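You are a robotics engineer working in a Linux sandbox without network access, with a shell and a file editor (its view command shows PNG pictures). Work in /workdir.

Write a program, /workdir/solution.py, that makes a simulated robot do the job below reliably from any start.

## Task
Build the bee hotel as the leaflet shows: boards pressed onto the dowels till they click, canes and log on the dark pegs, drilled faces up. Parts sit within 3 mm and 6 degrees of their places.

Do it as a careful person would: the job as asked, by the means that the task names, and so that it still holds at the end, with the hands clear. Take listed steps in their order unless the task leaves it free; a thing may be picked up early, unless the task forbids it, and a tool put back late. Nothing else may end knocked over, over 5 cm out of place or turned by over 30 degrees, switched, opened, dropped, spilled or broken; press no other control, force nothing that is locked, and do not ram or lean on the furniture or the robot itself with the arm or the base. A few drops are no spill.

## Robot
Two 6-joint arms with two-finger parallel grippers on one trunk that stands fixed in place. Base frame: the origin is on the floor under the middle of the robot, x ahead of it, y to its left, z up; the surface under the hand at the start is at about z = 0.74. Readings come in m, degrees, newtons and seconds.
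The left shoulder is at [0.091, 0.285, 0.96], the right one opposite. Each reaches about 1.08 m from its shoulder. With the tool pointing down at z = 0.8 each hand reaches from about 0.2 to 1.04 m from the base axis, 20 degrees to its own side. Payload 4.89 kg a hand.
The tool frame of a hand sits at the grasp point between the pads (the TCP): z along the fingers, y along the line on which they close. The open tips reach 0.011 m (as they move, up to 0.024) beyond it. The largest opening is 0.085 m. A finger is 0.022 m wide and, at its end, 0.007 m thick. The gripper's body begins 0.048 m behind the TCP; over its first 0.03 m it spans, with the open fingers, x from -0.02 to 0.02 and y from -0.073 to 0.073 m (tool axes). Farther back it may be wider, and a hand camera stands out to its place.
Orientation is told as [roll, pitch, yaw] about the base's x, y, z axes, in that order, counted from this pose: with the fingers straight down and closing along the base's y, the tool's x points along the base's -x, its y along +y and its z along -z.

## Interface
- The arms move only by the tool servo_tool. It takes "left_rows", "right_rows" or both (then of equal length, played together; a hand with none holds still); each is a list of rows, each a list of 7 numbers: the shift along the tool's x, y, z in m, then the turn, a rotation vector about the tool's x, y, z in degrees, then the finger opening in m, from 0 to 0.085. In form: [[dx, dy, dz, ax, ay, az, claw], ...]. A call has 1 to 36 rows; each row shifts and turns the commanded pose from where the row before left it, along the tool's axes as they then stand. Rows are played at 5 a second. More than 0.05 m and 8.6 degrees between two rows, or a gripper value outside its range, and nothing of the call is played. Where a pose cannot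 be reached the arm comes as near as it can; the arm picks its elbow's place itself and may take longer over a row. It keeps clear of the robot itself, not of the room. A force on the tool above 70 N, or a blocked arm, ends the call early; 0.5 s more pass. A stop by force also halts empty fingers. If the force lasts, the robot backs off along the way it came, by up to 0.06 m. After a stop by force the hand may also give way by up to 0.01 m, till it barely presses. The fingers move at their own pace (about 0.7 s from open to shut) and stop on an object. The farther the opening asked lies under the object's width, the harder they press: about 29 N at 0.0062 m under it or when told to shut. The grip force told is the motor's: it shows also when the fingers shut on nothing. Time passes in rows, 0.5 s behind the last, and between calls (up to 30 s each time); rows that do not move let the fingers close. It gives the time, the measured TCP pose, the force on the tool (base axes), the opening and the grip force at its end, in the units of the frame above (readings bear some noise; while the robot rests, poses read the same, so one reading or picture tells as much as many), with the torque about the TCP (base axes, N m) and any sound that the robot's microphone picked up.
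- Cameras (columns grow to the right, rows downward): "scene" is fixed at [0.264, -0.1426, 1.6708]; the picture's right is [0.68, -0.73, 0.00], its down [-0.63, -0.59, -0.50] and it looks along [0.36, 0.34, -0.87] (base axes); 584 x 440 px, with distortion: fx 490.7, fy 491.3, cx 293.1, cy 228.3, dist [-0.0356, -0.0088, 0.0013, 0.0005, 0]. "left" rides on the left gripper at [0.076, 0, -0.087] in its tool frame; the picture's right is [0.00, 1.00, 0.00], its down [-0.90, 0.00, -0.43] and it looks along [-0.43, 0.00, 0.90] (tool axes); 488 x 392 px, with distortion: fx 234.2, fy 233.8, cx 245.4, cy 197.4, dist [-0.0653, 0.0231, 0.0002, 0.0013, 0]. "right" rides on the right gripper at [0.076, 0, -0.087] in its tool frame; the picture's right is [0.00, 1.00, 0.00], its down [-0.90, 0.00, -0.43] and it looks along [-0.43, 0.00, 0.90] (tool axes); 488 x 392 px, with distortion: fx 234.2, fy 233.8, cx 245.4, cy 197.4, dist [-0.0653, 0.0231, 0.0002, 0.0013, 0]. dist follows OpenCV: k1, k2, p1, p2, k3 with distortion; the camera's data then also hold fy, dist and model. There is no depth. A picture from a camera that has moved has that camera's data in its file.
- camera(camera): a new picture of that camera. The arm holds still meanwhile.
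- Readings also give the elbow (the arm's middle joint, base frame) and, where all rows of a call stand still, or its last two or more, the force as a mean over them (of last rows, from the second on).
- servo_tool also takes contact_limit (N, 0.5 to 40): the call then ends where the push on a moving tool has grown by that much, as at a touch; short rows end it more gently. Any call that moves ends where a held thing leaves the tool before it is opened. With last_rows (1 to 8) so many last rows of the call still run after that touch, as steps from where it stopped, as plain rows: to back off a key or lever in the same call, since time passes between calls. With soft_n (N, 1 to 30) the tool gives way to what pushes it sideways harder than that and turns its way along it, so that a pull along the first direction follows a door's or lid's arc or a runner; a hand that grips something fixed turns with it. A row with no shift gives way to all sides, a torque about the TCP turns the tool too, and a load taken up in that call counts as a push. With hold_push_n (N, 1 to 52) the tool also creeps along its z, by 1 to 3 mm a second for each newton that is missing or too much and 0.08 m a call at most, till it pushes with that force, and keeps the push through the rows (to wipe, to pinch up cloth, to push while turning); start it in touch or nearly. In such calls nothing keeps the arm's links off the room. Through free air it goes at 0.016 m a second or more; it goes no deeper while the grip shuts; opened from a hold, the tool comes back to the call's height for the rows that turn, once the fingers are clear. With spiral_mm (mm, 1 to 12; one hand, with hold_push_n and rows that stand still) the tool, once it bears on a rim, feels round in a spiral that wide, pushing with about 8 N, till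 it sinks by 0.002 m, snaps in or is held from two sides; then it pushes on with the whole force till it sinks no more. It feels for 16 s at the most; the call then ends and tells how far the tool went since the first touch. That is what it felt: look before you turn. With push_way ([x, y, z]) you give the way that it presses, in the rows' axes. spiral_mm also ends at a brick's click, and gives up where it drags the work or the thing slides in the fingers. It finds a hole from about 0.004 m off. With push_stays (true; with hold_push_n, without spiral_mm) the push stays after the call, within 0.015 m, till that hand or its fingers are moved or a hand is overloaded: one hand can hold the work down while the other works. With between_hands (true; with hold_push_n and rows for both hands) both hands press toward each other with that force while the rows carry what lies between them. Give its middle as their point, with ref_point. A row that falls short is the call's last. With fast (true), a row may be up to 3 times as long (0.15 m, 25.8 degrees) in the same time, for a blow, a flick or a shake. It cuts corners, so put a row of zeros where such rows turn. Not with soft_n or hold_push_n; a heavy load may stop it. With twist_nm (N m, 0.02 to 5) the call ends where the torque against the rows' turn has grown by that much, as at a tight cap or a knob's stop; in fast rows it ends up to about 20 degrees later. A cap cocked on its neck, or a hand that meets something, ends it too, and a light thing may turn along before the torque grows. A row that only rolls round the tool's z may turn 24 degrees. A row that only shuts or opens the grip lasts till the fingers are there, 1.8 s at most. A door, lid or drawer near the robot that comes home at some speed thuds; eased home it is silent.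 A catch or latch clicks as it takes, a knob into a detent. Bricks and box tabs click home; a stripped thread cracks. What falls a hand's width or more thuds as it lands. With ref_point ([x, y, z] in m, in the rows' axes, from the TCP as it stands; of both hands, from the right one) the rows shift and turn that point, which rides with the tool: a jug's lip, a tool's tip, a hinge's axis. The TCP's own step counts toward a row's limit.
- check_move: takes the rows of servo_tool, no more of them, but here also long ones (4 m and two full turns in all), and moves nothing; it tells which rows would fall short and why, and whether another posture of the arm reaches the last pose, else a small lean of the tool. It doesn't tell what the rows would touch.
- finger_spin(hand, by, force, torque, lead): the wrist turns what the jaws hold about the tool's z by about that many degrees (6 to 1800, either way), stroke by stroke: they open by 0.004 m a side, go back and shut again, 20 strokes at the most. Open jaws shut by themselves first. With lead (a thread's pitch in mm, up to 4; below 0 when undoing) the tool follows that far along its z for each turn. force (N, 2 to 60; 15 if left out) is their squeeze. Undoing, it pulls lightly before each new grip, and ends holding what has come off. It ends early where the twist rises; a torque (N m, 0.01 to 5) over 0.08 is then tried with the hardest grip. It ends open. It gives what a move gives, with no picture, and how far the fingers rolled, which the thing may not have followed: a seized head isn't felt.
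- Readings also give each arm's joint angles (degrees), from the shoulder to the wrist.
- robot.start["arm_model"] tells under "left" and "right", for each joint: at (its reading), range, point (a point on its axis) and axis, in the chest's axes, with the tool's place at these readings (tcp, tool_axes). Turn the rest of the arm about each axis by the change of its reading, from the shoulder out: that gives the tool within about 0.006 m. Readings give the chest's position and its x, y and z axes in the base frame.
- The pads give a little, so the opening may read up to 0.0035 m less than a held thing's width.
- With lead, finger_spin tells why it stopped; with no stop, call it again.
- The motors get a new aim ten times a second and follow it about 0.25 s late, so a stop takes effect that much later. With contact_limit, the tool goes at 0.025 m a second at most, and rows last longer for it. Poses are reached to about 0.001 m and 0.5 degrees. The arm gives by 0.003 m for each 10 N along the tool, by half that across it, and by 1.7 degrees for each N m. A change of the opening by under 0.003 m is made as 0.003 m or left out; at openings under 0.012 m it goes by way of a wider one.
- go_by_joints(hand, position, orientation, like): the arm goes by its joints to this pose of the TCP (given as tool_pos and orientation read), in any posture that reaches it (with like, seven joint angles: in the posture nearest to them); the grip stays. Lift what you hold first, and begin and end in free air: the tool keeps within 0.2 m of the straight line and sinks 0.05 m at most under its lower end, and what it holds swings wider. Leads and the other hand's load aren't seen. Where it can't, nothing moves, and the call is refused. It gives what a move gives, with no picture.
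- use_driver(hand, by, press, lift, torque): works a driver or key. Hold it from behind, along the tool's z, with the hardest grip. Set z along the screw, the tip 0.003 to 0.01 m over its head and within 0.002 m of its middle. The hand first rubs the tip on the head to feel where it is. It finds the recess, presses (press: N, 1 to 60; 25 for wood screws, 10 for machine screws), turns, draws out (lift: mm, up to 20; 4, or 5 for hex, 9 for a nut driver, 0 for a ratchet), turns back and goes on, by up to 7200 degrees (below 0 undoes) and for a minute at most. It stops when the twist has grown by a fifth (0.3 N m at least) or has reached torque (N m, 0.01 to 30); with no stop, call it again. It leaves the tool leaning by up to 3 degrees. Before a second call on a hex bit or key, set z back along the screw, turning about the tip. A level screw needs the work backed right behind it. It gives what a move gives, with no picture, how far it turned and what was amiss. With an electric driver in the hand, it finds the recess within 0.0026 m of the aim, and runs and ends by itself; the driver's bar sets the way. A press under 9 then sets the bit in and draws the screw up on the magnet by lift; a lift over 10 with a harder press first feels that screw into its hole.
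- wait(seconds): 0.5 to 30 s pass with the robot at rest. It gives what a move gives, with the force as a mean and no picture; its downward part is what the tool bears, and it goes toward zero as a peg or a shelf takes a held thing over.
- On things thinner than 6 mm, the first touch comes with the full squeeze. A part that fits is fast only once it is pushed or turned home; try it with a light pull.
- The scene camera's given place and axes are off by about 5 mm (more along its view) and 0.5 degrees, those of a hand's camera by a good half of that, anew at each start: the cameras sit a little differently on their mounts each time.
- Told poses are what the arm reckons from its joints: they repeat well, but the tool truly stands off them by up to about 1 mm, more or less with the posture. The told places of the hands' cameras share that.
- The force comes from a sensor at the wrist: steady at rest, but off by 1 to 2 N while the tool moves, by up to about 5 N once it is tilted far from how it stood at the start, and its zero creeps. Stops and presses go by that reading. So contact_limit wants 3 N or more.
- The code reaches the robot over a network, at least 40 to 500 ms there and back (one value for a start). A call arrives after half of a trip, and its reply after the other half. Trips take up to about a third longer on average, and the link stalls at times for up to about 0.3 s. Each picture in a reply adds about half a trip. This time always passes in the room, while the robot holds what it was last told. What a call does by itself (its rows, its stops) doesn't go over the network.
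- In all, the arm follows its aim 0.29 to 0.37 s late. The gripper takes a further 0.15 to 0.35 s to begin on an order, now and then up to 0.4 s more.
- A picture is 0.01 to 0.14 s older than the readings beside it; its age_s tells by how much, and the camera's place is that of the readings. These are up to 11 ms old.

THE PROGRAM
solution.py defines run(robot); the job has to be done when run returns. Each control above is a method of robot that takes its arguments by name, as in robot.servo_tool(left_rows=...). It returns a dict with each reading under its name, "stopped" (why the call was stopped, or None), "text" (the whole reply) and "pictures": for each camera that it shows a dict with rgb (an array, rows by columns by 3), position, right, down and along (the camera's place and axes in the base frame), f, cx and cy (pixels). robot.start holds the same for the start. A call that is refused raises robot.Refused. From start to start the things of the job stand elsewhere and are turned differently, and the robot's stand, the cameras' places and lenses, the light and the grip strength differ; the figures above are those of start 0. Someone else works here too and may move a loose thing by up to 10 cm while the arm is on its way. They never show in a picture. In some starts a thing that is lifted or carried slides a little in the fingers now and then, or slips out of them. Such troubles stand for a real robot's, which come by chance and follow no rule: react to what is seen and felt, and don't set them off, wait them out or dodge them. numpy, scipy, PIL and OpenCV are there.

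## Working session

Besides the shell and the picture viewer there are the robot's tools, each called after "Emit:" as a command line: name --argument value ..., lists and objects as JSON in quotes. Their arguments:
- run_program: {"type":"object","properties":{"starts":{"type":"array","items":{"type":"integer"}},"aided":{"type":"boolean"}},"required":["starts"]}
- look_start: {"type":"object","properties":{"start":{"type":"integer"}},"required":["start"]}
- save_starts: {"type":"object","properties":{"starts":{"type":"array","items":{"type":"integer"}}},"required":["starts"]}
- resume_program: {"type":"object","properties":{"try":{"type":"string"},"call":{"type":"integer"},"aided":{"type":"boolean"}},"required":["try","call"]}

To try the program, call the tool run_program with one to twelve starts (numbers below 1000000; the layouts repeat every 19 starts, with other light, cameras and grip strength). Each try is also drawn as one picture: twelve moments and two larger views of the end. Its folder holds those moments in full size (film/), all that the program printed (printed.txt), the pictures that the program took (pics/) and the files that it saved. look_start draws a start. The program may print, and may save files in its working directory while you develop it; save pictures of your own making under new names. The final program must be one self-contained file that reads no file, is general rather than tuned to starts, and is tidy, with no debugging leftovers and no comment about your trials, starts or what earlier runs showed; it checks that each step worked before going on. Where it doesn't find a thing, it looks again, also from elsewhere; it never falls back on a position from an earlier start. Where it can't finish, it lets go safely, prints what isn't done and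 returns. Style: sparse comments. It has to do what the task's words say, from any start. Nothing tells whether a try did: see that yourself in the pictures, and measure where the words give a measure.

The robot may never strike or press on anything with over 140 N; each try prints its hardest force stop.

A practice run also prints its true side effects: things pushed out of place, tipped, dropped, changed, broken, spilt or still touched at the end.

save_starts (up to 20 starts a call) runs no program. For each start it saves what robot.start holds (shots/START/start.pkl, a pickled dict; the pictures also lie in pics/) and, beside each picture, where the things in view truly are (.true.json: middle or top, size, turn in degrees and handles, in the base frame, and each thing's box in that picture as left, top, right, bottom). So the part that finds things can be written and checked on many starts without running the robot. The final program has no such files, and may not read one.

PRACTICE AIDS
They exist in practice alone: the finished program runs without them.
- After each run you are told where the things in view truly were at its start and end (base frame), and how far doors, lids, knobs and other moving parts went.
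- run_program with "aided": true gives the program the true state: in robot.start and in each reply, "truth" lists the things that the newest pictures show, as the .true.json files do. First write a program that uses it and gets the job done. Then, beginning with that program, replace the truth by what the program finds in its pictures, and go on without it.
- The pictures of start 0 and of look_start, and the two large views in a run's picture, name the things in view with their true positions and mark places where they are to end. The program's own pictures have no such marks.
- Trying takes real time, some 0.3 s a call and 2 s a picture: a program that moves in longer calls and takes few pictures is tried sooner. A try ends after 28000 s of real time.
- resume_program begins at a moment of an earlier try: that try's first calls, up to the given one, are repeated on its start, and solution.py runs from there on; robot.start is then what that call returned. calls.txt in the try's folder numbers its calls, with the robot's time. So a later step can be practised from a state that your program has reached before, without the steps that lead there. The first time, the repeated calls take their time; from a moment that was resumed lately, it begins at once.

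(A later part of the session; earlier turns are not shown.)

```bash
cd /workdir && sed -n 1,420p src/e_job.py
```

```text
# ---------------------------------------------------------------- the job

SLACK = 18
TRIES = 8
FLOOR_FACE = -78.5
LOOKOUTS = {
    "right": ((0.6, -0.02, 0, 0), (0.8, -0.02, 0, 0), (0.8, -0.24, 0, 0), (0.6, -0.24, 0, 0)),
    "left": ((0.58, 0.42, 60, 10), (0.78, 0.42, 60, 10), (0.8, 0.34, 0, 0), (0.8, 0.12, 0, 0), (0.6, 0.12, 0, 0), (0.6, 0.34, 0, 0)),
}

Grasp = collections.namedtuple("Grasp", "cost arm thing spin grip")


def levelled(T, like):
    """The pose like, moved and turned on the level as far as T is."""
    R = turn("z", heading((T[:3, :3] @ like[:3, :3].T)[:, 0]))
    return pose((*T[:2, 3], like[2, 3]), R @ like[:3, :3])


class Job:
    def __init__(self, robot):
        self.left, self.right = Arm(robot, "left"), Arm(robot, "right")
        self.busy, self.hotel, self.bench = self.left, None, None
        self.loose, self.racks, self.built = [], [], []
        self.strays, self.missed, self.inserting, self.unsure = [], [], False, False
        self.rounds = itertools.cycle(((0, 0), (0.05, 30), (-0.05, -30)))

    @property
    def things(self):
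        return self.loose + [self.hotel]

    def missing(self):
        at_hand = self.loose + [arm.load for arm in (self.left, self.right) if arm.load]
        return collections.Counter(s.kind for s in STEPS[len(self.built):]) - collections.Counter(t.kind for t in at_hand)

    # ------------------------------------------------------------ getting about

    def travel(self, arm, T):
        """Goes up, over everything and down to T, with the other arm and the leaflet out of the way."""
        other = self.right if arm is self.left else self.left
        if np.linalg.norm(other.T[:3, 3] - other.rest[:3, 3]) > 0.02:
            other.fly(other.rest)
        self.busy = arm
        arm.fly(arm.above(T))
        if arm.T[2, 3] > T[2, 3] + 3 * MM:
            arm.lower(T)

    def clears(self, arm, T, width=85):
        return self.bench.clears(apply(T, gripper(width, True).wire), 5 * MM) and self.bench.clears(arm.posture(T).joints, 0.06)

    def views(self, arm, poses):
        arm.claw = arm.claw if arm.load else OPEN
        return [self.travel(arm, T) or arm.look() for T in poses]

    def around(self, P, distance, sides, arm=None):
        """Views of a point from several sides (yaw, lean), by default with the hand that gets most of them."""
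        options = []
        for a in [arm] if arm else (self.left, self.right):
            poses = [a.viewpoint(P, yaw, distance, lean) for yaw, lean in sides]
            poses = [T for T in poses if T is not None and self.clears(a, T)]
            options.append((len(poses) + 0.5 * a.side * np.sign(P[1] + 0.05), a, poses))
        return self.views(*max(options, key=lambda o: o[0])[1:])

    # ------------------------------------------------------------ finding things

    def look_over(self):
        """Views of the whole bench by the left and by the right hand, from other places than last time."""
        shift, yaw = next(self.rounds)
        right, left = [
            self.views(arm, [pose((x - abs(shift), y - shift, 1.05), facing(yaw + a, lean)) for x, y, a, lean in LOOKOUTS[arm.name]])
            for arm in (self.right, self.left)
        ]
        self.bench = Bench(left + right)
        return left, right

    def first_survey(self):
        for _ in range(3):
            self.hotel = None
            self.left.fix[:] = np.eye(4)
            left, right = self.look_over()
            if self.find_hotel(left, BENCH):
                close = self.around(self.hotel.T[:3, 3], 0.25, ((-75, 0), (0, -12), (0, 15), (90, 0)), self.left)
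                if self.calibrate(self.left, left, close, RESTING):
                    break
        else:
            raise Trouble("the back board is not to be seen")
        self.calibrate(self.right, right, [], RESTING / 1000)
        self.bench = Bench(left + right)
        for kind, count in self.missing().items():
            self.loose += detect(kind, count, left + right, self.things)
        for thing in self.loose:
            if thing.kind == "cane" or thing.kind in DOWEL_SPAN:
                self.racks.append(Thing("stand" if thing.kind == "cane" else "rack", thing.T))
        self.take_stock(left + right, BENCH)

    def survey(self):
        left, right = self.look_over()
        self.find_hotel(left + right, BENCH)
        self.take_stock(left + right, BENCH)

    def find_hotel(self, views, area):
        """Finds the hotel by its red ridge post and its outline."""
        last = self.hotel or Thing("back", pose((TABLE + PLATE) * UP))
        poses = [T for _, T in candidates(last, TOPS["roof"], views, area, 5)] + [last.T] * bool(self.hotel)
        fits = [fit(Thing("back", T, shape=last.shape), views, reaches=(6, 4, 3, 2)) for T in poses]
        note("find_hotel", [round(r[1], 2) for r in fits])  #dev
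        T, share = max(fits, key=lambda f: f[1], default=(None, 0))
        if share > 0.55:
            self.hotel = Thing("back", levelled(T, last.T), shape=last.shape)
        return share > 0.55

    def calibrate(self, arm, far, close, free):
        """Corrects the pose of a hand's camera on the back board."""
        fits = [(0.6, self.hotel.T, np.eye(4))]
        for x, y in itertools.product((0, -5, 5), repeat=2):
            arm.fix[:] = pose((x * MM, y * MM, 0))
            board = Thing("back", fit(self.hotel, far, free=free, reaches=(8, 6, 4))[0])
            T, share = fit(board, far + close, free=free, reaches=(8, 6, 4, 3, 2, 1.5), calibrate=True)
            note("calibrate", arm.name, show(T), share, tshow(arm.fix))  #dev
            fits.append((share, T, arm.fix.copy()))
            if share > 0.82:
                break
        share, T, arm.fix[:] = max(fits, key=lambda f: f[0])
        self.hotel.T = levelled(T, self.hotel.T)
        return share > 0.6

    def sight_hotel(self, view, step=None):
        """Takes the hotel's pose from a view of the left hand. Returns whether it still stands about where it stood."""
        newest = [Thing(step.kind, self.hotel.T @ step.place)] if step else []
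        T, share = refit(self.hotel, [view], self.loose + newest)
        note("hotel", show(T), share)  #dev
        if share < 0.55:
            middle = self.hotel.T[:3, 3]
            views = self.around(middle, 0.33, ((-45, 0), (0, 0), (45, 0)), self.left)
            if not views or not self.find_hotel(views, middle[:2] + [[-0.26], [0.26]]):
                raise Trouble("the hotel is not where it was")
            return False
        moved = apart(self.hotel.shape, self.hotel.T, T)
        self.hotel.T = levelled(T, self.hotel.T)
        return moved < 4 * MM

    def take_stock(self, views, area):
        """Checks the loose parts against the views, and follows up in an area what looks like a missing one."""
        for thing in list(self.loose):
            blockers = [(t.shape, t.T) for t in self.things if t is not thing]
            clear = [view for view in views if view.sees(apply(thing.T, thing.shape.wire), blockers).mean() > 0.7]
            if len(clear) > 1:
                T, share = refit(thing, clear, self.things)
                note("stock", thing.kind, show(T), share)  #dev
                thing.T = levelled(T, thing.T)
                if share < 0.45:
                    self.loose.remove(thing)
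        for kind in self.missing():
            decoys = []
            while self.missing()[kind] and len(decoys) < 3:
                fits = [settle(Thing(kind, T), views, self.things) for T in guesses(kind, views, self.things + decoys, area)]
                note("guesses", kind, [(show(T), round(share, 2)) for T, share in fits])  #dev
                if not fits:
                    break
                T, share = max(fits, key=lambda f: f[1])
                if share < 0.45 or not self.examine(Thing(kind, T)):
                    decoys.append(Thing(kind, T))

    def examine(self, thing):
        """Looks at a part from all sides. If it is there, tells its drilled face and adds it to the loose ones."""
        views = self.around(thing.middle, 0.24, ((-90, 25), (-30, 20), (30, 20), (90, 25)))
        if len(views) < 2:
            return False
        thing.T, share = settle(thing, views, self.things)
        if thing.kind == "cane":
            verdicts = [(thing.T @ flip)[2, 2] for flip in flips("cane")]
        else:
            options = [Thing(thing.kind, thing.T @ flip) for flip in flips(thing.kind)]
            verdicts = [drilled(t, views, self.things) + 0.01 * t.T[2, 2] for t in options]
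        thing.T = thing.T @ flips(thing.kind)[np.argmax(verdicts)]
        thing.T = laid(thing)
        note("examine", thing.kind, show(thing.T), share, np.round(verdicts, 2), "tilt", angle(thing.T[:3, 2], UP), true_load(None, thing))  #dev
        if share < 0.6 or lowest(thing.shape, thing.T) > CLEAR or any(t.shape.distances(apply(inv(t.T), [thing.middle]))[0] < 0 for t in self.things):
            return False
        self.loose.append(thing)
        self.strays.append(thing)
        return True

    def search(self, near):
        """Looks for what is missing: round a point, then all over the bench."""
        P = np.r_[near[:2], TABLE + 0.03]
        views = self.around(P, 0.34, ((-70, 10), (0, -15), (0, 15), (70, 10)))
        if len(views) > 1:
            self.take_stock(views, P[:2] + [[-0.18], [0.18]])
        if self.missing():
            self.survey()

    def bare_spots(self, near, room):
        """Spots of bare table, the better first: near a point, with that much room, and back from the table's edge."""
        spots = self.bench.cells[::10, ::10].reshape(-1, 3)
        rooms = self.bench.room(spots)
        for thing in self.things:
            rooms = np.minimum(rooms, thing.shape.distances(apply(inv(thing.T), spots)))
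        costs = np.linalg.norm(spots - near, axis=1) - 10 * np.minimum(rooms, room) + 3 * (self.bench.front + 0.1 - spots[:, 0]).clip(0)
        order = np.argsort(costs)
        return spots[order[rooms[order] > 0.025]]

    def gauge_load(self, step):
        """Measures the left hand's load near the hotel, turned as it is to go in, with bare table behind it."""
        arm = self.left
        T = arm.above(self.goal(step))
        eye, foot = (T @ MOUNT)[:3, 3], (T @ arm.load.H)[:3, 3]
        behind = eye + (foot - eye) * (eye[2] - TABLE) / (eye[2] - foot[2])
        poses = (shifted(T, P - behind) for P in self.bare_spots(behind, 0.05))
        self.travel(arm, next((W for W in poses if self.bench.front + 0.07 < W[0, 3] < LANE and arm.reaches(W) and self.clears(arm, W)), T))
        arm.gauge(arm.look())
        if (SIZE[step.kind][2] * MM - apply(inv(arm.load.H), tip(arm.opening) * UP)[2]) < 7 * MM:
            raise Trouble(f"the {step.kind} has slid too far in the fingers")

    # ------------------------------------------------------------ fetching

    def cost(self, arm, T, width, thing=None):
        """How awkward a grasp pose is; inf where it is out of reach or the hand has no room."""
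        top, opening = raised(T, 0.135), min(width + SLACK, 85)
        if not (over_table(T, width) and arm.reaches(T, top) and self.clears(arm, T, opening)):
            return np.inf
        hand, room = gripper(opening, True), 0.008
        for t in self.things + self.racks:
            if t is not thing and room > 1.5 * MM and np.linalg.norm(t.middle - T[:3, 3]) < 0.25:
                room = min(room, gap(hand, T, t.shape, t.T, room))
        if room <= 1.5 * MM:
            return np.inf
        P = apply(T, hand.wire)
        risk = np.mean((self.bench.room(P) < 0) & (P[:, 2] < TABLE + 0.06))
        missed = sum(apart(hand, T, M) < 0.04 for M in self.missed)
        spare, _, roll, _ = arm.posture(top)
        lean = angle(T[:3, 2], -UP)
        return abs(roll) / 120 + lean / 40 + (lean / 40) ** 2 + (0.008 - room) * 300 + max(0.04 - spare, 0) * 20 + 10 * risk + 3 * missed

    def grasps(self, things, arms, grips):
        """Workable grasps out of grips with their costs, the best first."""
        options, found = [], []
        for thing in things:
            spins = [f @ s for f in (flips("cane") if thing.kind == "cane" else [np.eye(4)]) for s in turns(thing.kind)]
            for spin, (grip, cost) in itertools.product(spins, grips):
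                _, across, down = (thing.T @ spin)[2, :3] @ grip[:3, :3]
                if down < -0.65 and abs(across) < (0.3 if thing.kind in ROUND else 0.75):
                    options.append((cost + 3 * abs(across), 3 + 3 * down, thing, spin, grip))
        for cost, leaning, thing, spin, grip in sorted(options, key=lambda o: o[0] + o[1]):
            if found and cost + leaning > min(g.cost for g in found):
                break
            for arm in arms:
                total = cost + self.cost(arm, thing.T @ spin @ grip, breadth(thing.kind, grip), thing)
                if np.isfinite(total):
                    found.append(Grasp(total, arm, thing, spin, grip))
        return sorted(found, key=lambda g: g.cost)

    def pick(self, grasp):
        _, arm, thing, spin, grip = grasp
        width = breadth(thing.kind, grip)
        arm.claw = min((width + SLACK) * MM, OPEN)
        self.travel(arm, arm.above(thing.T @ spin @ grip @ pose((0, 0, -0.03))))
        self.loose.remove(thing)
        if thing.upright:
            T, share = refit(thing, [arm.look()], self.things)
            note("pick", arm.name, thing.kind, show(T), share, tshow(inv(thing.T) @ T))  #dev
            if share < 0.48 or np.linalg.norm(T[:3, 3] - thing.T[:3, 3]) > 0.01:
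                raise Trouble(f"the {thing.kind} is not where it was")
            thing.T = levelled(T, thing.T)
        T = thing.T @ spin @ grip
        note("grasp", arm.name, thing.kind, show(T @ pose(R=DOWN)), width, grasp.cost)  #dev
        self.missed.append(T)
        arm.go(arm.above(T @ pose((0, 0, -0.03))))
        if angle(T[:3, 2], -UP) > 2:
            arm.lower(T @ pose((0, 0, -0.03)))
        arm.lower(T)
        arm.grip(0)
        if abs(arm.opening - width * MM) > 4 * MM:
            raise Trouble(f"the {arm.name} hand did not get hold of the {thing.kind}")
        self.missed.pop()
        arm.load = Load(thing.kind, nudge(twist(inv(arm.T) @ T) * [1, 0, 1, 0, 1, 0]) @ inv(grip), width)
        note("gripped", arm.opening * 1000, arm.force)  #dev
        arm.go(raised(arm.T, 0.03), pace=0.008)
        arm.go(arm.above(arm.T))

    def free_place(self, arm):
        """A pose on the table for the load, from which the left hand can take it."""
        kind, H, width = arm.load
        rest = stance(kind, inv(H))[1]
        if rest is None:
            raise Trouble(f"the {kind} cannot be put down as it is held")
        near = np.r_[(self.hotel.T[:2, 3] + arm.T[:2, 3]) / 2, TABLE]
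        for P in self.bare_spots(near, 0.045 if rest[2, 2] > 0.9 else 0.07):
            if not self.left.reaches(raised(pose(P), 0.135) @ hold(kind, 20), spare=0.04):
                continue
            options = []
            for yaw in range(0, 360, 20):
                thing = Thing(kind, flat(*P[:2], 0, yaw) @ rest)
                T = thing.T @ inv(H)
                if arm.reaches(T) and self.bench.room(apply(thing.T, thing.shape.corners)).min() > 0.015:
                    if min(thing.gap(t) for t in self.things) > 0.028:
                        options.append((self.cost(arm, T, width), thing))
            for cost, thing in sorted(options, key=lambda o: o[0])[:3]:
                if np.isfinite(cost) and (not thing.upright or self.grasps([thing], [self.left], [(hold(kind, 28), 0)])):
                    return thing
        raise Trouble(f"there is no room for the {kind}")

    def set_down(self, arm):
        thing = self.free_place(arm)
        note("set_down", show(thing.T), show(thing.T @ inv(arm.load.H) @ pose(R=DOWN)))  #dev
        self.travel(arm, arm.above(thing.T @ inv(arm.load.H)))
        arm.gauge(arm.look())
        self.travel(arm, raised(thing.T, 0.03) @ inv(arm.load.H))
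        if not arm.feel(0.04, 3):
            raise Trouble(f"the table is not felt under the {thing.kind}")
        thing.T = levelled(arm.T @ arm.load.H, thing.T)
        arm.release(0.016)
        arm.withdraw()
        if thing.upright and not self.unsure:
            self.loose.append(thing)
        elif not self.examine(thing):
            raise Trouble(f"the {thing.kind} does not stay where it was put")

    def plans(self, step):
        """Lists of grasps by preference: strays first; to build with, to bring a part near, or to stand it up."""
        kind = step.kind
        flip = min((0, 180), key=lambda a: abs(self.left.posture(self.hotel.T @ step.place @ flat(0, 0, 0, a) @ hold(kind, 20)).roll))
        things = [t for t in self.loose if t.kind == kind]
        for group in ([t for t in things if t in self.strays], things):
            standing = [t for t in group if t.upright]
            yield True, self.grasps(standing, [self.left], [(hold(kind, step.depth, -step.along if flip else step.along), 0)])
            for leans in ((0,), (-15, 15), (-30, 30), (-45, 45)):
                yield False, self.grasps(standing, [self.left, self.right], [(hold(kind, 28, 0, lean), 0) for lean in leans])
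            if group:
                yield False, self.grasps(group, [self.left, self.right], all_grips(kind))

    def fetch(self, step):
        """Gets a part for the step into the left hand, by way of the table where it cannot be taken as it is."""
        for _ in range(TRIES):
            direct, grasps = next((plan for plan in self.plans(step) if plan[1]), (False, None))
            if not grasps:
                raise Trouble(f"no {step.kind} is to be had")
            self.unsure = not grasps[0].thing.upright
            self.pick(grasps[0])
            if direct:
                return self.gauge_load(step)
            self.set_down(grasps[0].arm)
        raise Trouble(f"the {step.kind} could not be brought near")

    # ------------------------------------------------------------ building

    def goal(self, step, height=0.0, aside=0.0, change=np.eye(4)):
        """The left tool's pose with its load that high over its place."""
        H = self.left.load.H
        poses = [self.hotel.T @ pose(aside * step.aside + height * UP) @ change @ step.place @ flat(0, 0, 0, a) @ inv(H) for a in (0, 180)]
        if step.along:
            return min(poses, key=lambda T: (T[:3, 3] @ self.hotel.T[:3, 1]))
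        return min(poses, key=lambda T: abs(self.left.posture(T).roll))

    def height(self):
        """How high the left hand's load is over the back board."""
        return (self.left.T @ self.left.load.H)[2, 3] - self.hotel.T[2, 3]

    def approach(self, step, height):
        """Brings the load down to that height beside its place, looking at it and at the hotel on the way."""
        arm, gauged = self.left, 0
        for _ in range(TRIES):
            self.travel(arm, arm.above(self.goal(step, 0, 1)))
            for low in (False, True):
                if low:
                    arm.go(arm.above(self.goal(step, 0, 1)))
                    arm.lower(self.goal(step, height, 1))
                view = arm.look()
                if gauged < 2 and arm.gauge(view, anew=False):
                    note("SLID")  #dev
                    self.gauge_load(step)
                    gauged += 1
                    break
                if not self.sight_hotel(view):
                    break
            else:
                return
        raise Trouble("the hotel does not stand still")

    def tip_in(self, step):
        """Dips one lower edge of a block into the frame, sets it against the floor board and rights the block."""
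        arm, first = self.left, step.place[0, 3] < 0

        def tipped(x, y, z, degrees):
            edge = pose(np.array([x, FLOOR_FACE + y, z]) * MM, turn("x", degrees))
            return self.goal(step, change=edge @ pose((0, 0.0235 - step.place[1, 3], 0)))

        x = 3 if first else -1.5
        arm.go(tipped(3, 3, 75, 7), pace=0.008)
        arm.align(tipped(x, 3, 73, 7), arm.load.H[:3, 3])
        arm.go(tipped(x, 3, 66, 7), pace=0.004, contact_limit=6)
        arm.go(*[tipped(x, -0.5 - k / 2, 66, 7 - 1.75 * k) for k in range(5)], pace=0.004)
        note("tipped", arm.force)  #dev
        arm.go(tipped(x, -2.5, 50, 0), pace=0.004, contact_limit=8)
        arm.go(tipped(-1.5 if first else -1, -2, 30, 0), pace=0.004, contact_limit=8)

    def insert(self, step):
        """Sets the load in its place, or lets it sink there from where the fingers run out of room.

        Returns whether it was felt to reach the back board.
        """
        arm = self.left
        slant = step.place @ pose(R=turn("x", step.slant)) @ inv(step.place)
        hand = gripper(arm.load.width + 5, True)
        free = next(z for z in np.arange(0, 0.06, MM) if gap(hand, self.goal(step, z), self.hotel.shape, self.hotel.T) > 0.9 * MM)
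        entry = 0.076 if step.kind == "block" else max(free, PIN + 0.005)
        self.approach(step, entry + 0.002)
        end, enough = free or -0.004, max(free + 0.003, 0.008)
        if step.kind == "block":
            self.tip_in(step)
        else:
            if step.slant:
                arm.go(self.goal(step, entry, change=slant), pace=0.01)
                entry, end, enough = PIN + 0.004, 0.004, 0.012
            arm.align(self.goal(step, entry, change=slant), arm.load.H[:3, 3])
            note("aligned", tshow(inv(self.goal(step, entry, change=slant) @ arm.load.H) @ arm.T @ arm.load.H), "free", free)  #dev
        arm.feel(self.height() - end, 4 if step.slant else 6)
        note("felt", 1, self.height() * 1000, arm.force)  #dev
```

```bash
cd /workdir && sed -n 421,900p src/e_job.py; cat dev.py build.sh res.sh
```

```text
        if self.height() > enough:
            arm.push(10, spiral_mm=3, push_way=(-arm.T[2, :3]).tolist())
            note("spiral", self.height() * 1000, arm.force)  #dev
        if self.height() > enough:
            arm.feel(self.height() - end, 8)
        if self.height() > enough:
            raise Trouble(f"the {step.kind} does not go in")
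        arm.release(0.003 if step.slant else 0.005)
        arm.move(arm.T @ pose((0, 0, -(step.depth + 5) * MM)), pace=0.008)
        if step.slant:
            self.square_up(step)
        return free < 2 * MM

    def fingers_at(self, place, x, y, z, opening=0, degrees=0):
        """The left tool's pose with the finger tips at that point (mm) of a place's frame."""
        T = self.hotel.T @ place @ pose(np.array([x, y, z]) * MM + tip(opening * MM) * UP)
        return min((T @ flat(0, 0, 0, degrees + a) @ pose(R=DOWN) for a in (0, 180)), key=lambda T: abs(self.left.posture(T).roll))

    def square_up(self, step):
        """Rights a board that leans on its dowels by clamping it against the row of canes."""
        arm, side = self.left, np.sign(step.aside[1])
        width = 43 if side > 0 else 30
        arm.move(raised(arm.T, 0.02), pace=0.01)
        arm.claw = OPEN
        arm.go(self.fingers_at(step.place, 0, (5 - width / 2) * side, 112, 85))
        arm.lower(self.fingers_at(step.place, 0, (5 - width / 2) * side, 58, 85))
        arm.grip((width - 2) * MM)
        arm.grip((width + 14) * MM)
        arm.go(raised(arm.T, 0.06), pace=0.02)
        self.sight_hotel(arm.look(), step)

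    def touch(self, step):
        """Sets the shut fingers on the part's top. Returns the tool's pose for a part that is home."""
        arm = self.left
        options = [self.fingers_at(step.place, 0, y, SIZE[step.kind][2], 0, a) for y in (0, -6, 6) for a in (0, 90)]
        T = next((T for T in options if gap(gripper(0, True), T, self.hotel.shape, self.hotel.T) > 1.5 * MM), options[0])
        arm.grip(0)
        arm.go(raised(T, max(arm.T[2, 3] - T[2, 3], 0.022)))
        if not arm.feel(arm.T[2, 3] - T[2, 3] + 0.005):
            raise Trouble(f"the {step.kind} is not felt in its place")
        note("press touch", (arm.T[2, 3] - T[2, 3]) * 1000)  #dev
        return T

    def press(self, step):
        """Presses a board till it clicks, any other part lightly, and feels whether it is home."""
        arm = self.left
        T = self.touch(step)
        if step.slant and arm.T[2, 3] - T[2, 3] > 0.005:
            self.square_up(step)
            T = self.touch(step)
        if arm.T[2, 3] - T[2, 3] > 0.009:
            raise Trouble(f"the {step.kind} stands too high")
        for force in (28, 40) if step.kind in DOWEL_SPAN else (10,) if arm.T[2, 3] - T[2, 3] > MM else ():
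            arm.push(force)
            note("pressed", force, (arm.T[2, 3] - T[2, 3]) * 1000, arm.snaps)  #dev
            if arm.snaps:
                break
        proud = arm.T[2, 3] - T[2, 3]
        arm.move(raised(arm.T, 0.03), pace=0.01)
        if proud > 2 * MM or step.kind in DOWEL_SPAN and not arm.snaps and proud > 0.5 * MM:
            raise Trouble(f"the {step.kind} is not home")

    def seated(self, step):
        """Looks whether the step's part stands in its place."""
        arm = self.left
        for yaw in (None, -30, 30):
            T = arm.above(arm.T) if yaw is None else arm.viewpoint(self.hotel.T[:3, 3] + 0.07 * UP, yaw, 0.17)
            if T is None:
                continue
            views = self.views(arm, [T])
            if not self.sight_hotel(views[0], step):
                continue
            thing = Thing(step.kind, self.hotel.T @ step.place, TABLE + PLATE)
            T, share = fit(thing, views, [self.hotel], SEATED, thing.T)
            note("seated", tshow(inv(thing.T) @ T), share, apart(thing.shape, thing.T, T) * 1000, true_load(arm, thing))  #dev
            if share > 0.62 and apart(thing.shape, thing.T, T) < 4 * MM:
                return True
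        return False

    def recover(self, step):
        """Gets the hand clear and empty and finds what is missing. Returns whether the step's part is in its place."""
        arm = self.busy
        near = arm.T[:3, 3]
        if not arm.load and arm.opening < 0.08:
            arm.grip(max(arm.opening + 0.004, 0.016))
        if arm.load:
            arm.move(raised(arm.T, 0.03), pace=0.008)
        arm.withdraw(0 if arm.load else 0.03)
        if arm.load:
            if not self.inserting:
                self.survey()
            self.inserting = False
            self.set_down(arm)
            return False
        if self.inserting and self.seated(step):
            return True
        self.search(near)
        place = Thing(step.kind, self.hotel.T @ step.place)
        for thing in self.loose:
            if self.inserting and thing.kind == step.kind and thing.T[2, 2] > 0.998 and np.linalg.norm(thing.middle - place.middle) < 4 * MM:
                self.loose.remove(thing)
                return True
        self.inserting = False
        return False

    def carry_out(self, step):
        trouble, self.inserting = None, False
        for _ in range(TRIES):
            try:
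                if trouble and self.recover(step):
                    self.press(step)
                else:
                    self.fetch(step)
                    self.inserting, self.left.snaps = True, 0
                    if not self.insert(step) or step.kind in DOWEL_SPAN:
                        self.press(step)
                if not self.seated(step):
                    raise Trouble(f"the {step.kind} is not in its place")
                self.hotel.shape = self.hotel.shape.joined(SHAPES[step.kind], step.place)
                self.built.append(step)
                return
            except Trouble as error:
                trouble = error
                print(f"part {len(self.built) + 1}: {trouble}")
                note("TROUBLE", trouble)  #dev
                stop_here()  #dev
        raise trouble

    def build(self):
        if self.hotel is None:  #dev
            self.first_survey()  #dedent
        for step in STEPS[len(self.built):]:
            checkpoint(self)  #dev
            self.carry_out(step)

    def finish(self):
        """Stands down what is still held and takes the hands away."""
        for arm in (self.left, self.right):
            try:
                if arm.load:
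                    self.set_down(arm)
                arm.fly(arm.rest)
            except Trouble as trouble:
                print(trouble)


def run(robot):
    robot = Spy(robot)  #dev
    job = Job(robot)
    restore(job)  #dev
    try:
        job.build()
    except (Trouble, robot.Refused) as trouble:
        print(f"Stopped: {trouble}. Not built in:", ", ".join(step.kind for step in STEPS[len(job.built):]))
    else:
        print("The bee hotel is built.")
    job.finish()
import json as _json
def load_view(path,opening=0.085,fix=None):
    p=_json.load(open(path.replace('.png','.json'))); p['rgb']=cv2.imread(path)[...,::-1].copy()
    u,_,v=np.linalg.svd(np.array([p['right'],p['down'],p['along']],float).T)
    return View(p,pose(p['position'],u@v)@inv(MOUNT),gripper(round(opening/MM)),np.eye(4) if fix is None else fix)
def pack(v):
    return dict(rgb=v.rgb.astype(np.uint8),f=v.focal[0],fy=v.focal[1],cx=v.centre[0],cy=v.centre[1],dist=v.dist,tool=v.tool,fix=v.fix.copy())
def unpack(p,opening=85): return View(p,p['tool'],gripper(opening),p['fix'])
def from_truth(t):
    kind=[k for k in SHAPES if k in t['name']][0]
    c=t['centre']
    if kind=='back': return Thing(kind,flat(c[0],c[1],TABLE+PLATE,t['yaw']))
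    return Thing(kind,flat(c[0],c[1],t['foot_top_z'][0],t['yaw']+(90 if kind=='side' else 0)),0.772 if kind in DOWEL_SPAN else t['foot_top_z'][0])
def overlay(view,things,scale=2,others=None,crop=None):
    im=cv2.resize(view.rgb.astype(np.uint8)[...,::-1],None,fx=scale,fy=scale,interpolation=cv2.INTER_CUBIC)
    for t in things:
        P,D=view.edges(t.shape,t.T,[(o.shape,o.T) for o in (others or things) if o is not t],t.floor)
        if len(P):
            for p in (view.project(apply(t.T,P))+.5)*scale: cv2.circle(im,(int(p[0]),int(p[1])),scale//4,(255,255,0),-1)
    if crop: im=im[crop[1]*scale:crop[3]*scale,crop[0]*scale:crop[2]*scale]
    return im
def show(T):
    e=Rotation.from_matrix(T[:3,:3]).as_euler('xyz',degrees=True)
    return '[%.1f %.1f %.1f | %.2f %.2f %.2f]'%(*T[:3,3]*1000,*e)
def tshow(T):
    v=twist(T); return '[%.2f %.2f %.2f | %.2f %.2f %.2f]'%(*v[:3]*1000,*np.degrees(v[3:]))
_LOG=None
def note(*a):
    print(*[round(x,3) if isinstance(x,(float,np.floating)) else x for x in a],file=_LOG,flush=True)
def log_reply(arm,reply):
    extra=[l[:110].replace('the force on the tool changed by as much as was asked; the commanded pose now lies on the r','touch') for l in reply['text'].split('\n') if l and not l.startswith(('left','right','clock','chest'))]
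    if extra: note('      >',reply.get('clock'),arm.name,extra)

import pickle as _pickle, os as _os, time as _time
RESUME=None
class Spy:
    calls=0; truth=None
    def __init__(s,r): global _LOG; _LOG=open('log.txt','w'); Spy.tl=open('truth.jsonl','w'); s._r=r; s.start=r.start; s.Refused=r.Refused
    def __getattr__(s,n):
        f=getattr(s._r,n)
        def g(**k):
            Spy.calls+=1; o=f(**k)
            if n=='camera':
                Spy.truth=o.get('truth'); Spy.pic=Spy.calls
                if Spy.truth: Spy.tl.write(_json.dumps(dict(call=Spy.calls,clock=o.get('clock'),position=list(map(float,o['pictures'][k['camera']]['position'])),truth=Spy.truth),default=lambda x:np.asarray(x).tolist())+'\n'); Spy.tl.flush()
            return o
        return g
def true_load(arm,thing):
    if not Spy.truth: return ''
    c=[t for t in Spy.truth if thing.kind in t['name']]
    if not c: return ''
    t=min(c,key=lambda t:np.linalg.norm(t['centre']-thing.middle))
    d=(t['centre']-thing.middle)@thing.T[:3,:3]*1000
    return 'true %s tilt %s'%(np.round(d,1),t['tilt']) if np.linalg.norm(d)<40 else ''
def checkpoint(job):
    b=job.bench
    st=dict(calls=Spy.calls,hotel=job.hotel.T,n=len(job.built),loose=[(t.kind,t.T,t.floor,t in job.strays) for t in job.loose],racks=[(t.kind,t.T) for t in job.racks],bench=(b.rooms.astype(np.float16),b.heights.astype(np.float16),b.front,b.end),fix=(job.left.fix,job.right.fix),claw=job.left.claw)
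    import gzip
    _pickle.dump(st,gzip.open('state_%02d.pkl'%len(job.built),'wb')); note('checkpoint',len(job.built),'call',Spy.calls,STEPS[len(job.built)].kind,'cpu %.0f'%_time.process_time())
    if len(job.built)>=STOPAT: raise SystemExit('stop')
def restore(job):
    if not RESUME: return
    import gzip
    st=_pickle.load(gzip.open(RESUME,'rb')); Spy.calls=st['calls']
    job.built=list(STEPS[:st['n']]); sh=SHAPES['back']
    for s in job.built: sh=sh.joined(SHAPES[s.kind],s.place)
    job.hotel=Thing('back',st['hotel'],shape=sh); job.loose=[Thing(*t[:3]) for t in st['loose']]; job.racks=[Thing(*t) for t in st['racks']]
    job.strays=[t for t,u in zip(job.loose,st['loose']) if u[3]]
    b=job.bench=Bench.__new__(Bench); b.rooms,b.heights,b.front,b.end=st['bench']; b.rooms=b.rooms.astype(np.float32); b.heights=b.heights.astype(np.float32); b.cells=grid(BENCH,TABLE,CELL)
    job.left.fix[:],job.right.fix[:]=st['fix']; job.left.claw=st['claw']

MAXTROUBLE=99; STOPAT=99
def stop_here():
    global MAXTROUBLE
    MAXTROUBLE-=1
    if MAXTROUBLE<0: raise SystemExit('too many troubles')
#!/bin/bash
cd /workdir; cat src/*.py "$@" > solution.py
#!/bin/bash
# res.sh run step maxtrouble stopat
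cd /workdir; printf "RESUME='/workdir/runs/$1/state_%02d.pkl'; MAXTROUBLE=${3:-99}; STOPAT=${4:-99}\n" $2 > tmp/res.py; ./build.sh dev.py tmp/res.py; grep "checkpoint $2 " runs/$1/*.txt -h; date
```

```bash
cd /workdir && cat tmp/mt.py; printf "MAXTROUBLE=4\n" > tmp/mt.py; ./build.sh dev.py tmp/mt.py; python3 -c "import solution" && cat summ.py && ls runs | tail -20
```

```text
MAXTROUBLE=4
import sys,re,glob
for d in sorted(sum([glob.glob('runs/'+a+'*') for a in sys.argv[1:]],[])):
    out=[];n=-1;mins={}
    for l in open(d+'/log.txt'):
        w=l.split()
        if not w: continue
        if w[0]=='checkpoint': n=int(w[1])
        def mn(k,v):
            if v<mins.get(k,(9,))[0]: mins[k]=(v,n)
        if w[0]=='hotel': mn('hotel',float(w[-1]))
        if w[0]=='pick': mn('pick',float(l.split(']')[1].split()[0]))
        if w[0]=='seated': mn('seated',float(l.split(']')[1].split()[0]))
        if w[0]=='load' and w[1]=='anew':
            mn('load',float(l.split(']')[1].split()[0]))
            z=float(w[4])
            if abs(z)>2.8: out.append(f'{n}:z{z:.0f}')
        if w[0]=='TROUBLE': out.append(f'{n}:!'+' '.join(w[1:])[:60])
        if w[0]=='SLID': out.append(f'{n}:SLID')
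        if w[0]=='find_hotel' : out.append(f'{n}:find')
        if w[0]=='set_down': out.append(f'{n}:relay')
        if w[0]=='spiral': out.append(f'{n}:sp{last:.0f}>{float(w[1]):.0f}')
        if w[0]=='felt': last=float(w[2])
        if w[0]=='press' and float(w[2])>2.5: out.append(f'{n}:touch{float(w[2]):.0f}')
        if w[0]=='pressed' and w[1]=='40': out.append(f'{n}:p40')
        if w[0]=='>' and 'thud' in l: out.append(f'{n}:THUD')
    print(d[5:],'n=%d'%n,mins,'\n   ',', '.join(out))
022_start9
023_start10
023_start11
023_start12
023_start13
023_start14
023_start15
023_start16
023_start17
023_start18
024_start15
025_start7
026_start10
026_start11
026_start13
026_start18
026_start2
026_start3
026_start7
026_start9
```

Emit:
run_program --starts '[13,3]' --aided true

```text
start 13: the program crashed; ended at 1538 s after 753 calls; force stops 0; side effects: bh block0 is still touched; picture: runs/027_start13/film.png
truly, at the start (base frame, m): back board middle [0.667, 0.104, 0.796], turned -92.0 degrees; cross board middle [0.591, 0.255, 0.783], turned -88.0 degrees; cross board middle [0.651, 0.257, 0.783], turned -88.0 degrees; cross board middle [0.711, 0.259, 0.783], turned -88.0 degrees; side board middle [0.668, -0.075, 0.783], turned -109.0 degrees; roof board middle [0.755, 0.437, 0.798], turned -117.0 degrees; side board middle [0.649, -0.132, 0.783], turned -109.0 degrees; roof board middle [0.813, 0.407, 0.798], turned -117.0 degrees; drilled block middle [0.525, 0.145, 0.782], turned 77.0 degrees; drilled block middle [0.537, -0.226, 0.782], turned 72.0 degrees; drilled log middle [0.846, -0.203, 0.782], turned 148.0 degrees; bamboo cane middle [0.652, -0.207, 0.794], turned -88.0 degrees; bamboo cane middle [0.654, -0.255, 0.794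], turned -88.0 degrees; bamboo cane middle [0.655, -0.303, 0.794], turned -88.0 degrees; bamboo cane middle [0.7, -0.206, 0.794], turned -88.0 degrees; bamboo cane middle [0.702, -0.254, 0.794], turned -88.0 degrees
truly, at the end (base frame, m): back board middle [0.671, 0.103, 0.796], turned -92.0 degrees; cross board middle [0.646, 0.104, 0.787], turned -92.0 degrees; cross board middle [0.678, 0.102, 0.787], turned -92.0 degrees; cross board middle [0.586, 0.106, 0.787], turned -92.0 degrees; side board middle [0.634, 0.158, 0.787], turned -92.0 degrees; roof board middle [0.755, 0.437, 0.798], turned -117.0 degrees; side board middle [0.63, 0.05, 0.787], turned -92.0 degrees; roof board middle [0.813, 0.407, 0.798], turned -117.0 degrees; drilled block middle [0.528, 0.403, 1.047], turned -120.0 degrees; drilled block middle [0.617, 0.129, 0.794], turned 87.0 degrees; drilled log middle [0.846, -0.203, 0.782], turned 148.0 degrees; bamboo cane middle [0.663, 0.141, 0.795], turned -135.0 degrees; bamboo cane middle [0.654, -0.255, 0.794], turned -88.0 degrees; bamboo cane middle [0.655, -0.303, 0.794], turned -88.0 degrees; bamboo cane middle [0.662, 0.103, 0.795], turned -140.0 degrees; bamboo cane middle [0.661, 0.084, 0.795], turned -140.0 degrees
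part 12: no block is to be had
part 12: the block left the left hand
part 12: the block left the right hand
solution.py:1143: UserWarning: Gimbal lock detected. Setting third angle to zero since it is not possible to uniquely determine all angles.
  if share < 0.45 or not self.examine(Thing(kind, T)):
solution.py:1324: UserWarning: Gimbal lock detected. Setting third angle to zero since it is not possible to uniquely determine all angles.
  self.set_down(grasps[0].arm)
part 12: there is no room for the block
part 12: there is no room for the block
too many troubles

start 3: the program ran to its end; ended at 1329 s after 688 calls; force stops 0; side effects: none; picture: runs/027_start3/film.png
truly, at the start (base frame, m): back board middle [0.689, 0.326, 0.796], turned 79.0 degrees; cross board middle [0.682, 0.498, 0.783], turned -95.0 degrees; cross board middle [0.742, 0.493, 0.783], turned -95.0 degrees; cross board middle [0.802, 0.488, 0.783], turned -95.0 degrees; side board middle [0.757, 0.168, 0.783], turned -97.0 degrees; roof board middle [0.79, 0.643, 0.798], turned -96.0 degrees; side board middle [0.75, 0.109, 0.783], turned -97.0 degrees; roof board middle [0.856, 0.636, 0.798], turned -96.0 degrees; drilled block middle [0.874, 0.285, 0.782], turned -167.0 degrees; drilled block middle [0.617, 0.094, 0.782], turned -103.0 degrees; drilled log middle [0.556, -0.047, 0.782], turned -127.0 degrees; bamboo cane middle [0.729, -0.028, 0.794], turned -97.0 degrees; bamboo cane middle [0.723, -0.075, 0.794], turned -97.0 degrees; bamboo cane middle [0.718, -0.123, 0.794], turned -97.0 degrees; bamboo cane middle [0.777, -0.033, 0.794], turned -97.0 degrees; bamboo cane middle [0.771, -0.081, 0.794], turned -97.0 degrees
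truly, at the end (base frame, m): back board middle [0.693, 0.323, 0.796], turned 77.0 degrees; cross board middle [0.717, 0.318, 0.787], turned -103.0 degrees; cross board middle [0.686, 0.325, 0.787], turned -103.0 degrees; cross board middle [0.775, 0.305, 0.787], turned -103.0 degrees; side board middle [0.719, 0.262, 0.787], turned -103.0 degrees; roof board middle [0.643, 0.294, 0.802], turned 123.0 degrees; side board middle [0.743, 0.367, 0.787], turned -103.0 degrees; roof board middle [0.661, 0.372, 0.802], turned -148.0 degrees; drilled block middle [0.751, 0.333, 0.794], turned -103.0 degrees; drilled block middle [0.74, 0.288, 0.794], turned -103.0 degrees; drilled log middle [0.655, 0.332, 0.795], turned -108.0 degrees; bamboo cane middle [0.697, 0.303, 0.795], turned 10.0 degrees; bamboo cane middle [0.693, 0.284, 0.795], turned 7.0 degrees; bamboo cane middle [0.702, 0.321, 0.795], turned 10.0 degrees; bamboo cane middle [0.706, 0.34, 0.795], turned 12.0 degrees; bamboo cane middle [0.71, 0.359, 0.795], turned 8.0 degrees
part 15: the cane left the right hand
The bee hotel is built.
```

```bash
cd /workdir && python3 summ.py 027; sed -n '/checkpoint 11/,$p' runs/027_start13/log.txt | cut -c1-220
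```

```text
027_start13 n=11 {'pick': (0.715, 10), 'load': (0.811, 0), 'hotel': (0.758, 10), 'seated': (0.723, 10)} 
    -1:find, 1:relay, 2:relay, 3:relay, 4:relay, 6:sp12>9, 11:!no block is to be had, 11:find, 11:THUD, 11:!the block left the left hand, 11:!the block left the right hand, 11:relay, 11:!there is no room for the block, 11:find, 11:!there is no room for the block
027_start3 n=16 {'pick': (0.756, 10), 'load': (0.782, 10), 'hotel': (0.698, 12), 'seated': (0.681, 10)} 
    -1:find, 13:relay, 14:relay, 14:THUD, 14:!the cane left the right hand, 16:SLID, 16:SLID, 16:sp10>-1
checkpoint 11 call 520 block cpu 251
TROUBLE no block is to be had
stock cane [655.2 -260.4 751.8 | -0.02 0.00 0.00] 0.921
guesses block [('[524.8 145.6 740.3 | 0.47 -0.20 76.78]', 0.77), ('[507.8 151.1 739.8 | -1.50 -1.19 77.79]', 0.47), ('[499.6 89.6 756.8 | 139.60 84.14 -143.79]', 0.5), ('[513.6 86.0 755.1 | 136.73 83.58 -147.22]', 0.5)]
examine block [525.1 145.1 740.0 | 0.00 0.00 76.68] 0.813 [ 4.21 -0.01] tilt 0.0 true [-0.1  0.1 -0.5] tilt 0
guesses log [('[795.5 253.1 745.3 | 0.43 -6.37 7.98]', 0.4), ('[825.5 227.3 756.0 | -10.25 -25.77 5.56]', 0.53)]
examine log [785.8 247.3 827.9 | 180.00 -33.25 -30.09] 0.371 [-2.21 -0.01] tilt 146.747 
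guesses log [('[793.3 133.2 735.7 | 0.54 -4.48 1.39]', 0.46), ('[826.6 117.3 719.1 | -17.30 -14.49 15.84]', 0.44)]
examine log [779.7 141.8 827.7 | -180.00 -15.27 -83.65] 0.304 [-1.77 -0.01] tilt 164.732 
guesses log [('[442.2 248.5 726.6 | -9.58 -7.46 12.70]', 0.24)]
find_hotel [0.81, 0.29, 0.32, 0.31, 0.33, 0.82]
stock cane [654.6 -304.1 752.1 | -0.03 0.03 -0.00] 0.902
stock cane [653.4 -256.1 752.0 | -0.04 0.01 0.00] 0.947
stock roof [755.1 436.7 748.6 | 0.04 0.03 62.73] 0.949
stock roof [814.0 406.8 748.5 | -0.02 0.07 62.51] 0.95
stock block [525.5 145.2 740.5 | -0.00 0.02 76.67] 0.862
guesses log [('[847.3 -203.8 740.2 | -0.38 -0.78 4.00]', 0.95), ('[965.9 196.5 739.6 | -9.41 -9.26 14.11]', 0.42)]
examine log [846.2 -202.8 740.0 | 0.00 -0.00 18.83] 0.949 [ 2.83 -0.01] tilt 0.0 true [-0.2 -0.1 -0.5] tilt 0
pick left block [525.3 145.3 740.7 | 0.02 -0.01 76.44] 0.752 [0.07 0.19 0.69 | 0.02 -0.01 -0.22]
grasp left block [525.3 145.3 826.2 | -0.00 0.00 -13.56] 47 0.024
gripped 47.3 [-0.7 -0.1  0.3]
      > 1260.0 left ['heard: thud', 'stopped in row 5 (left hand): the held thing left the tool; the commanded pose is now the measured one']
TROUBLE the block left the left hand
guesses block [('[512.8 -7.8 755.8 | -86.00 -27.89 -7.34]', 0.39), ('[511.6 -1.8 758.4 | -87.98 -28.27 -9.11]', 0.37), ('[499.0 -3.2 787.0 | -110.13 -25.60 -8.03]', 0.35), ('[495.9 42.6 761.7 | -30.86 86.94 29.87]', 0.79
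examine block [536.8 116.5 763.5 | -166.70 -90.00 -133.06] 0.728 [-0.42  0.63] tilt 90.0 true [-0.5  0.4 -1.4] tilt 90
grasp right block [499.3 50.9 771.5 | -0.00 -30.00 60.23] 47 4.262
gripped 46.7 [-0.9 -0.9  0.8]
      > 1338.8 right ['stopped in row 5 (right hand): the held thing left the tool; the commanded pose is now the measured one']
TROUBLE the block left the right hand
stock log [848.1 -203.9 740.2 | -0.00 -0.00 18.83] 0.952
guesses block [('[522.6 161.5 763.5 | -89.28 0.64 166.04]', 0.81), ('[502.2 79.2 763.9 | -89.93 -0.77 -13.90]', 0.85), ('[502.2 79.2 763.9 | -89.94 -0.85 -13.93]', 0.86), ('[502.2 79.3 763.8 | -73.77 89.33 2.39]', 0.86),
examine block [501.9 79.2 763.5 | -76.09 90.00 0.00] 0.871 [ 0.85 -0.22] tilt 90.0 true [ 0.5  0.  -0.5] tilt 90
grasp right block [504.2 88.3 771.5 | -0.00 -30.00 76.09] 47 10.017
gripped 47.3 [-1.2 -0.9  0.6]
set_down [515.1 -44.5 763.5 | -20.00 90.00 0.00] [523.4 -41.5 770.6 | 0.00 -30.00 20.00]
load anew [-0.46 0.32 1.84 | 0.44 0.20 0.02] 0.97 0.567 true [-0.1  0.   0.2] tilt 90
      > 1430.8 right ['stopped in row 10 (right hand): the force on the tool changed by as much as was asked; the commanded pose now ']
examine block [514.1 -47.3 763.5 | -23.67 90.00 -2.93] 0.829 [ 0.61 -0.35] tilt 90.0 true [ 0.5  0.6 -0.7] tilt 90
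grasp left block [534.8 -39.5 777.6 | 0.00 -30.00 -159.26] 47 5.704
gripped 47.3 [-2.4  0.5  0.3]
TROUBLE there is no room for the block
find_hotel [0.79, 0.32, 0.27, 0.28, 0.27, 0.79]
stock cane [654.5 -304.2 751.8 | -0.03 -0.01 -0.00] 0.898
stock cane [653.3 -256.0 752.0 | -0.02 -0.02 0.00] 0.93
stock roof [754.7 436.9 748.5 | 0.02 0.02 62.78] 0.853
stock roof [813.8 407.4 748.3 | -0.01 0.04 62.87] 0.963
stock log [845.3 -203.2 740.1 | -0.01 -0.01 18.83] 0.971
TROUBLE there is no room for the block
```

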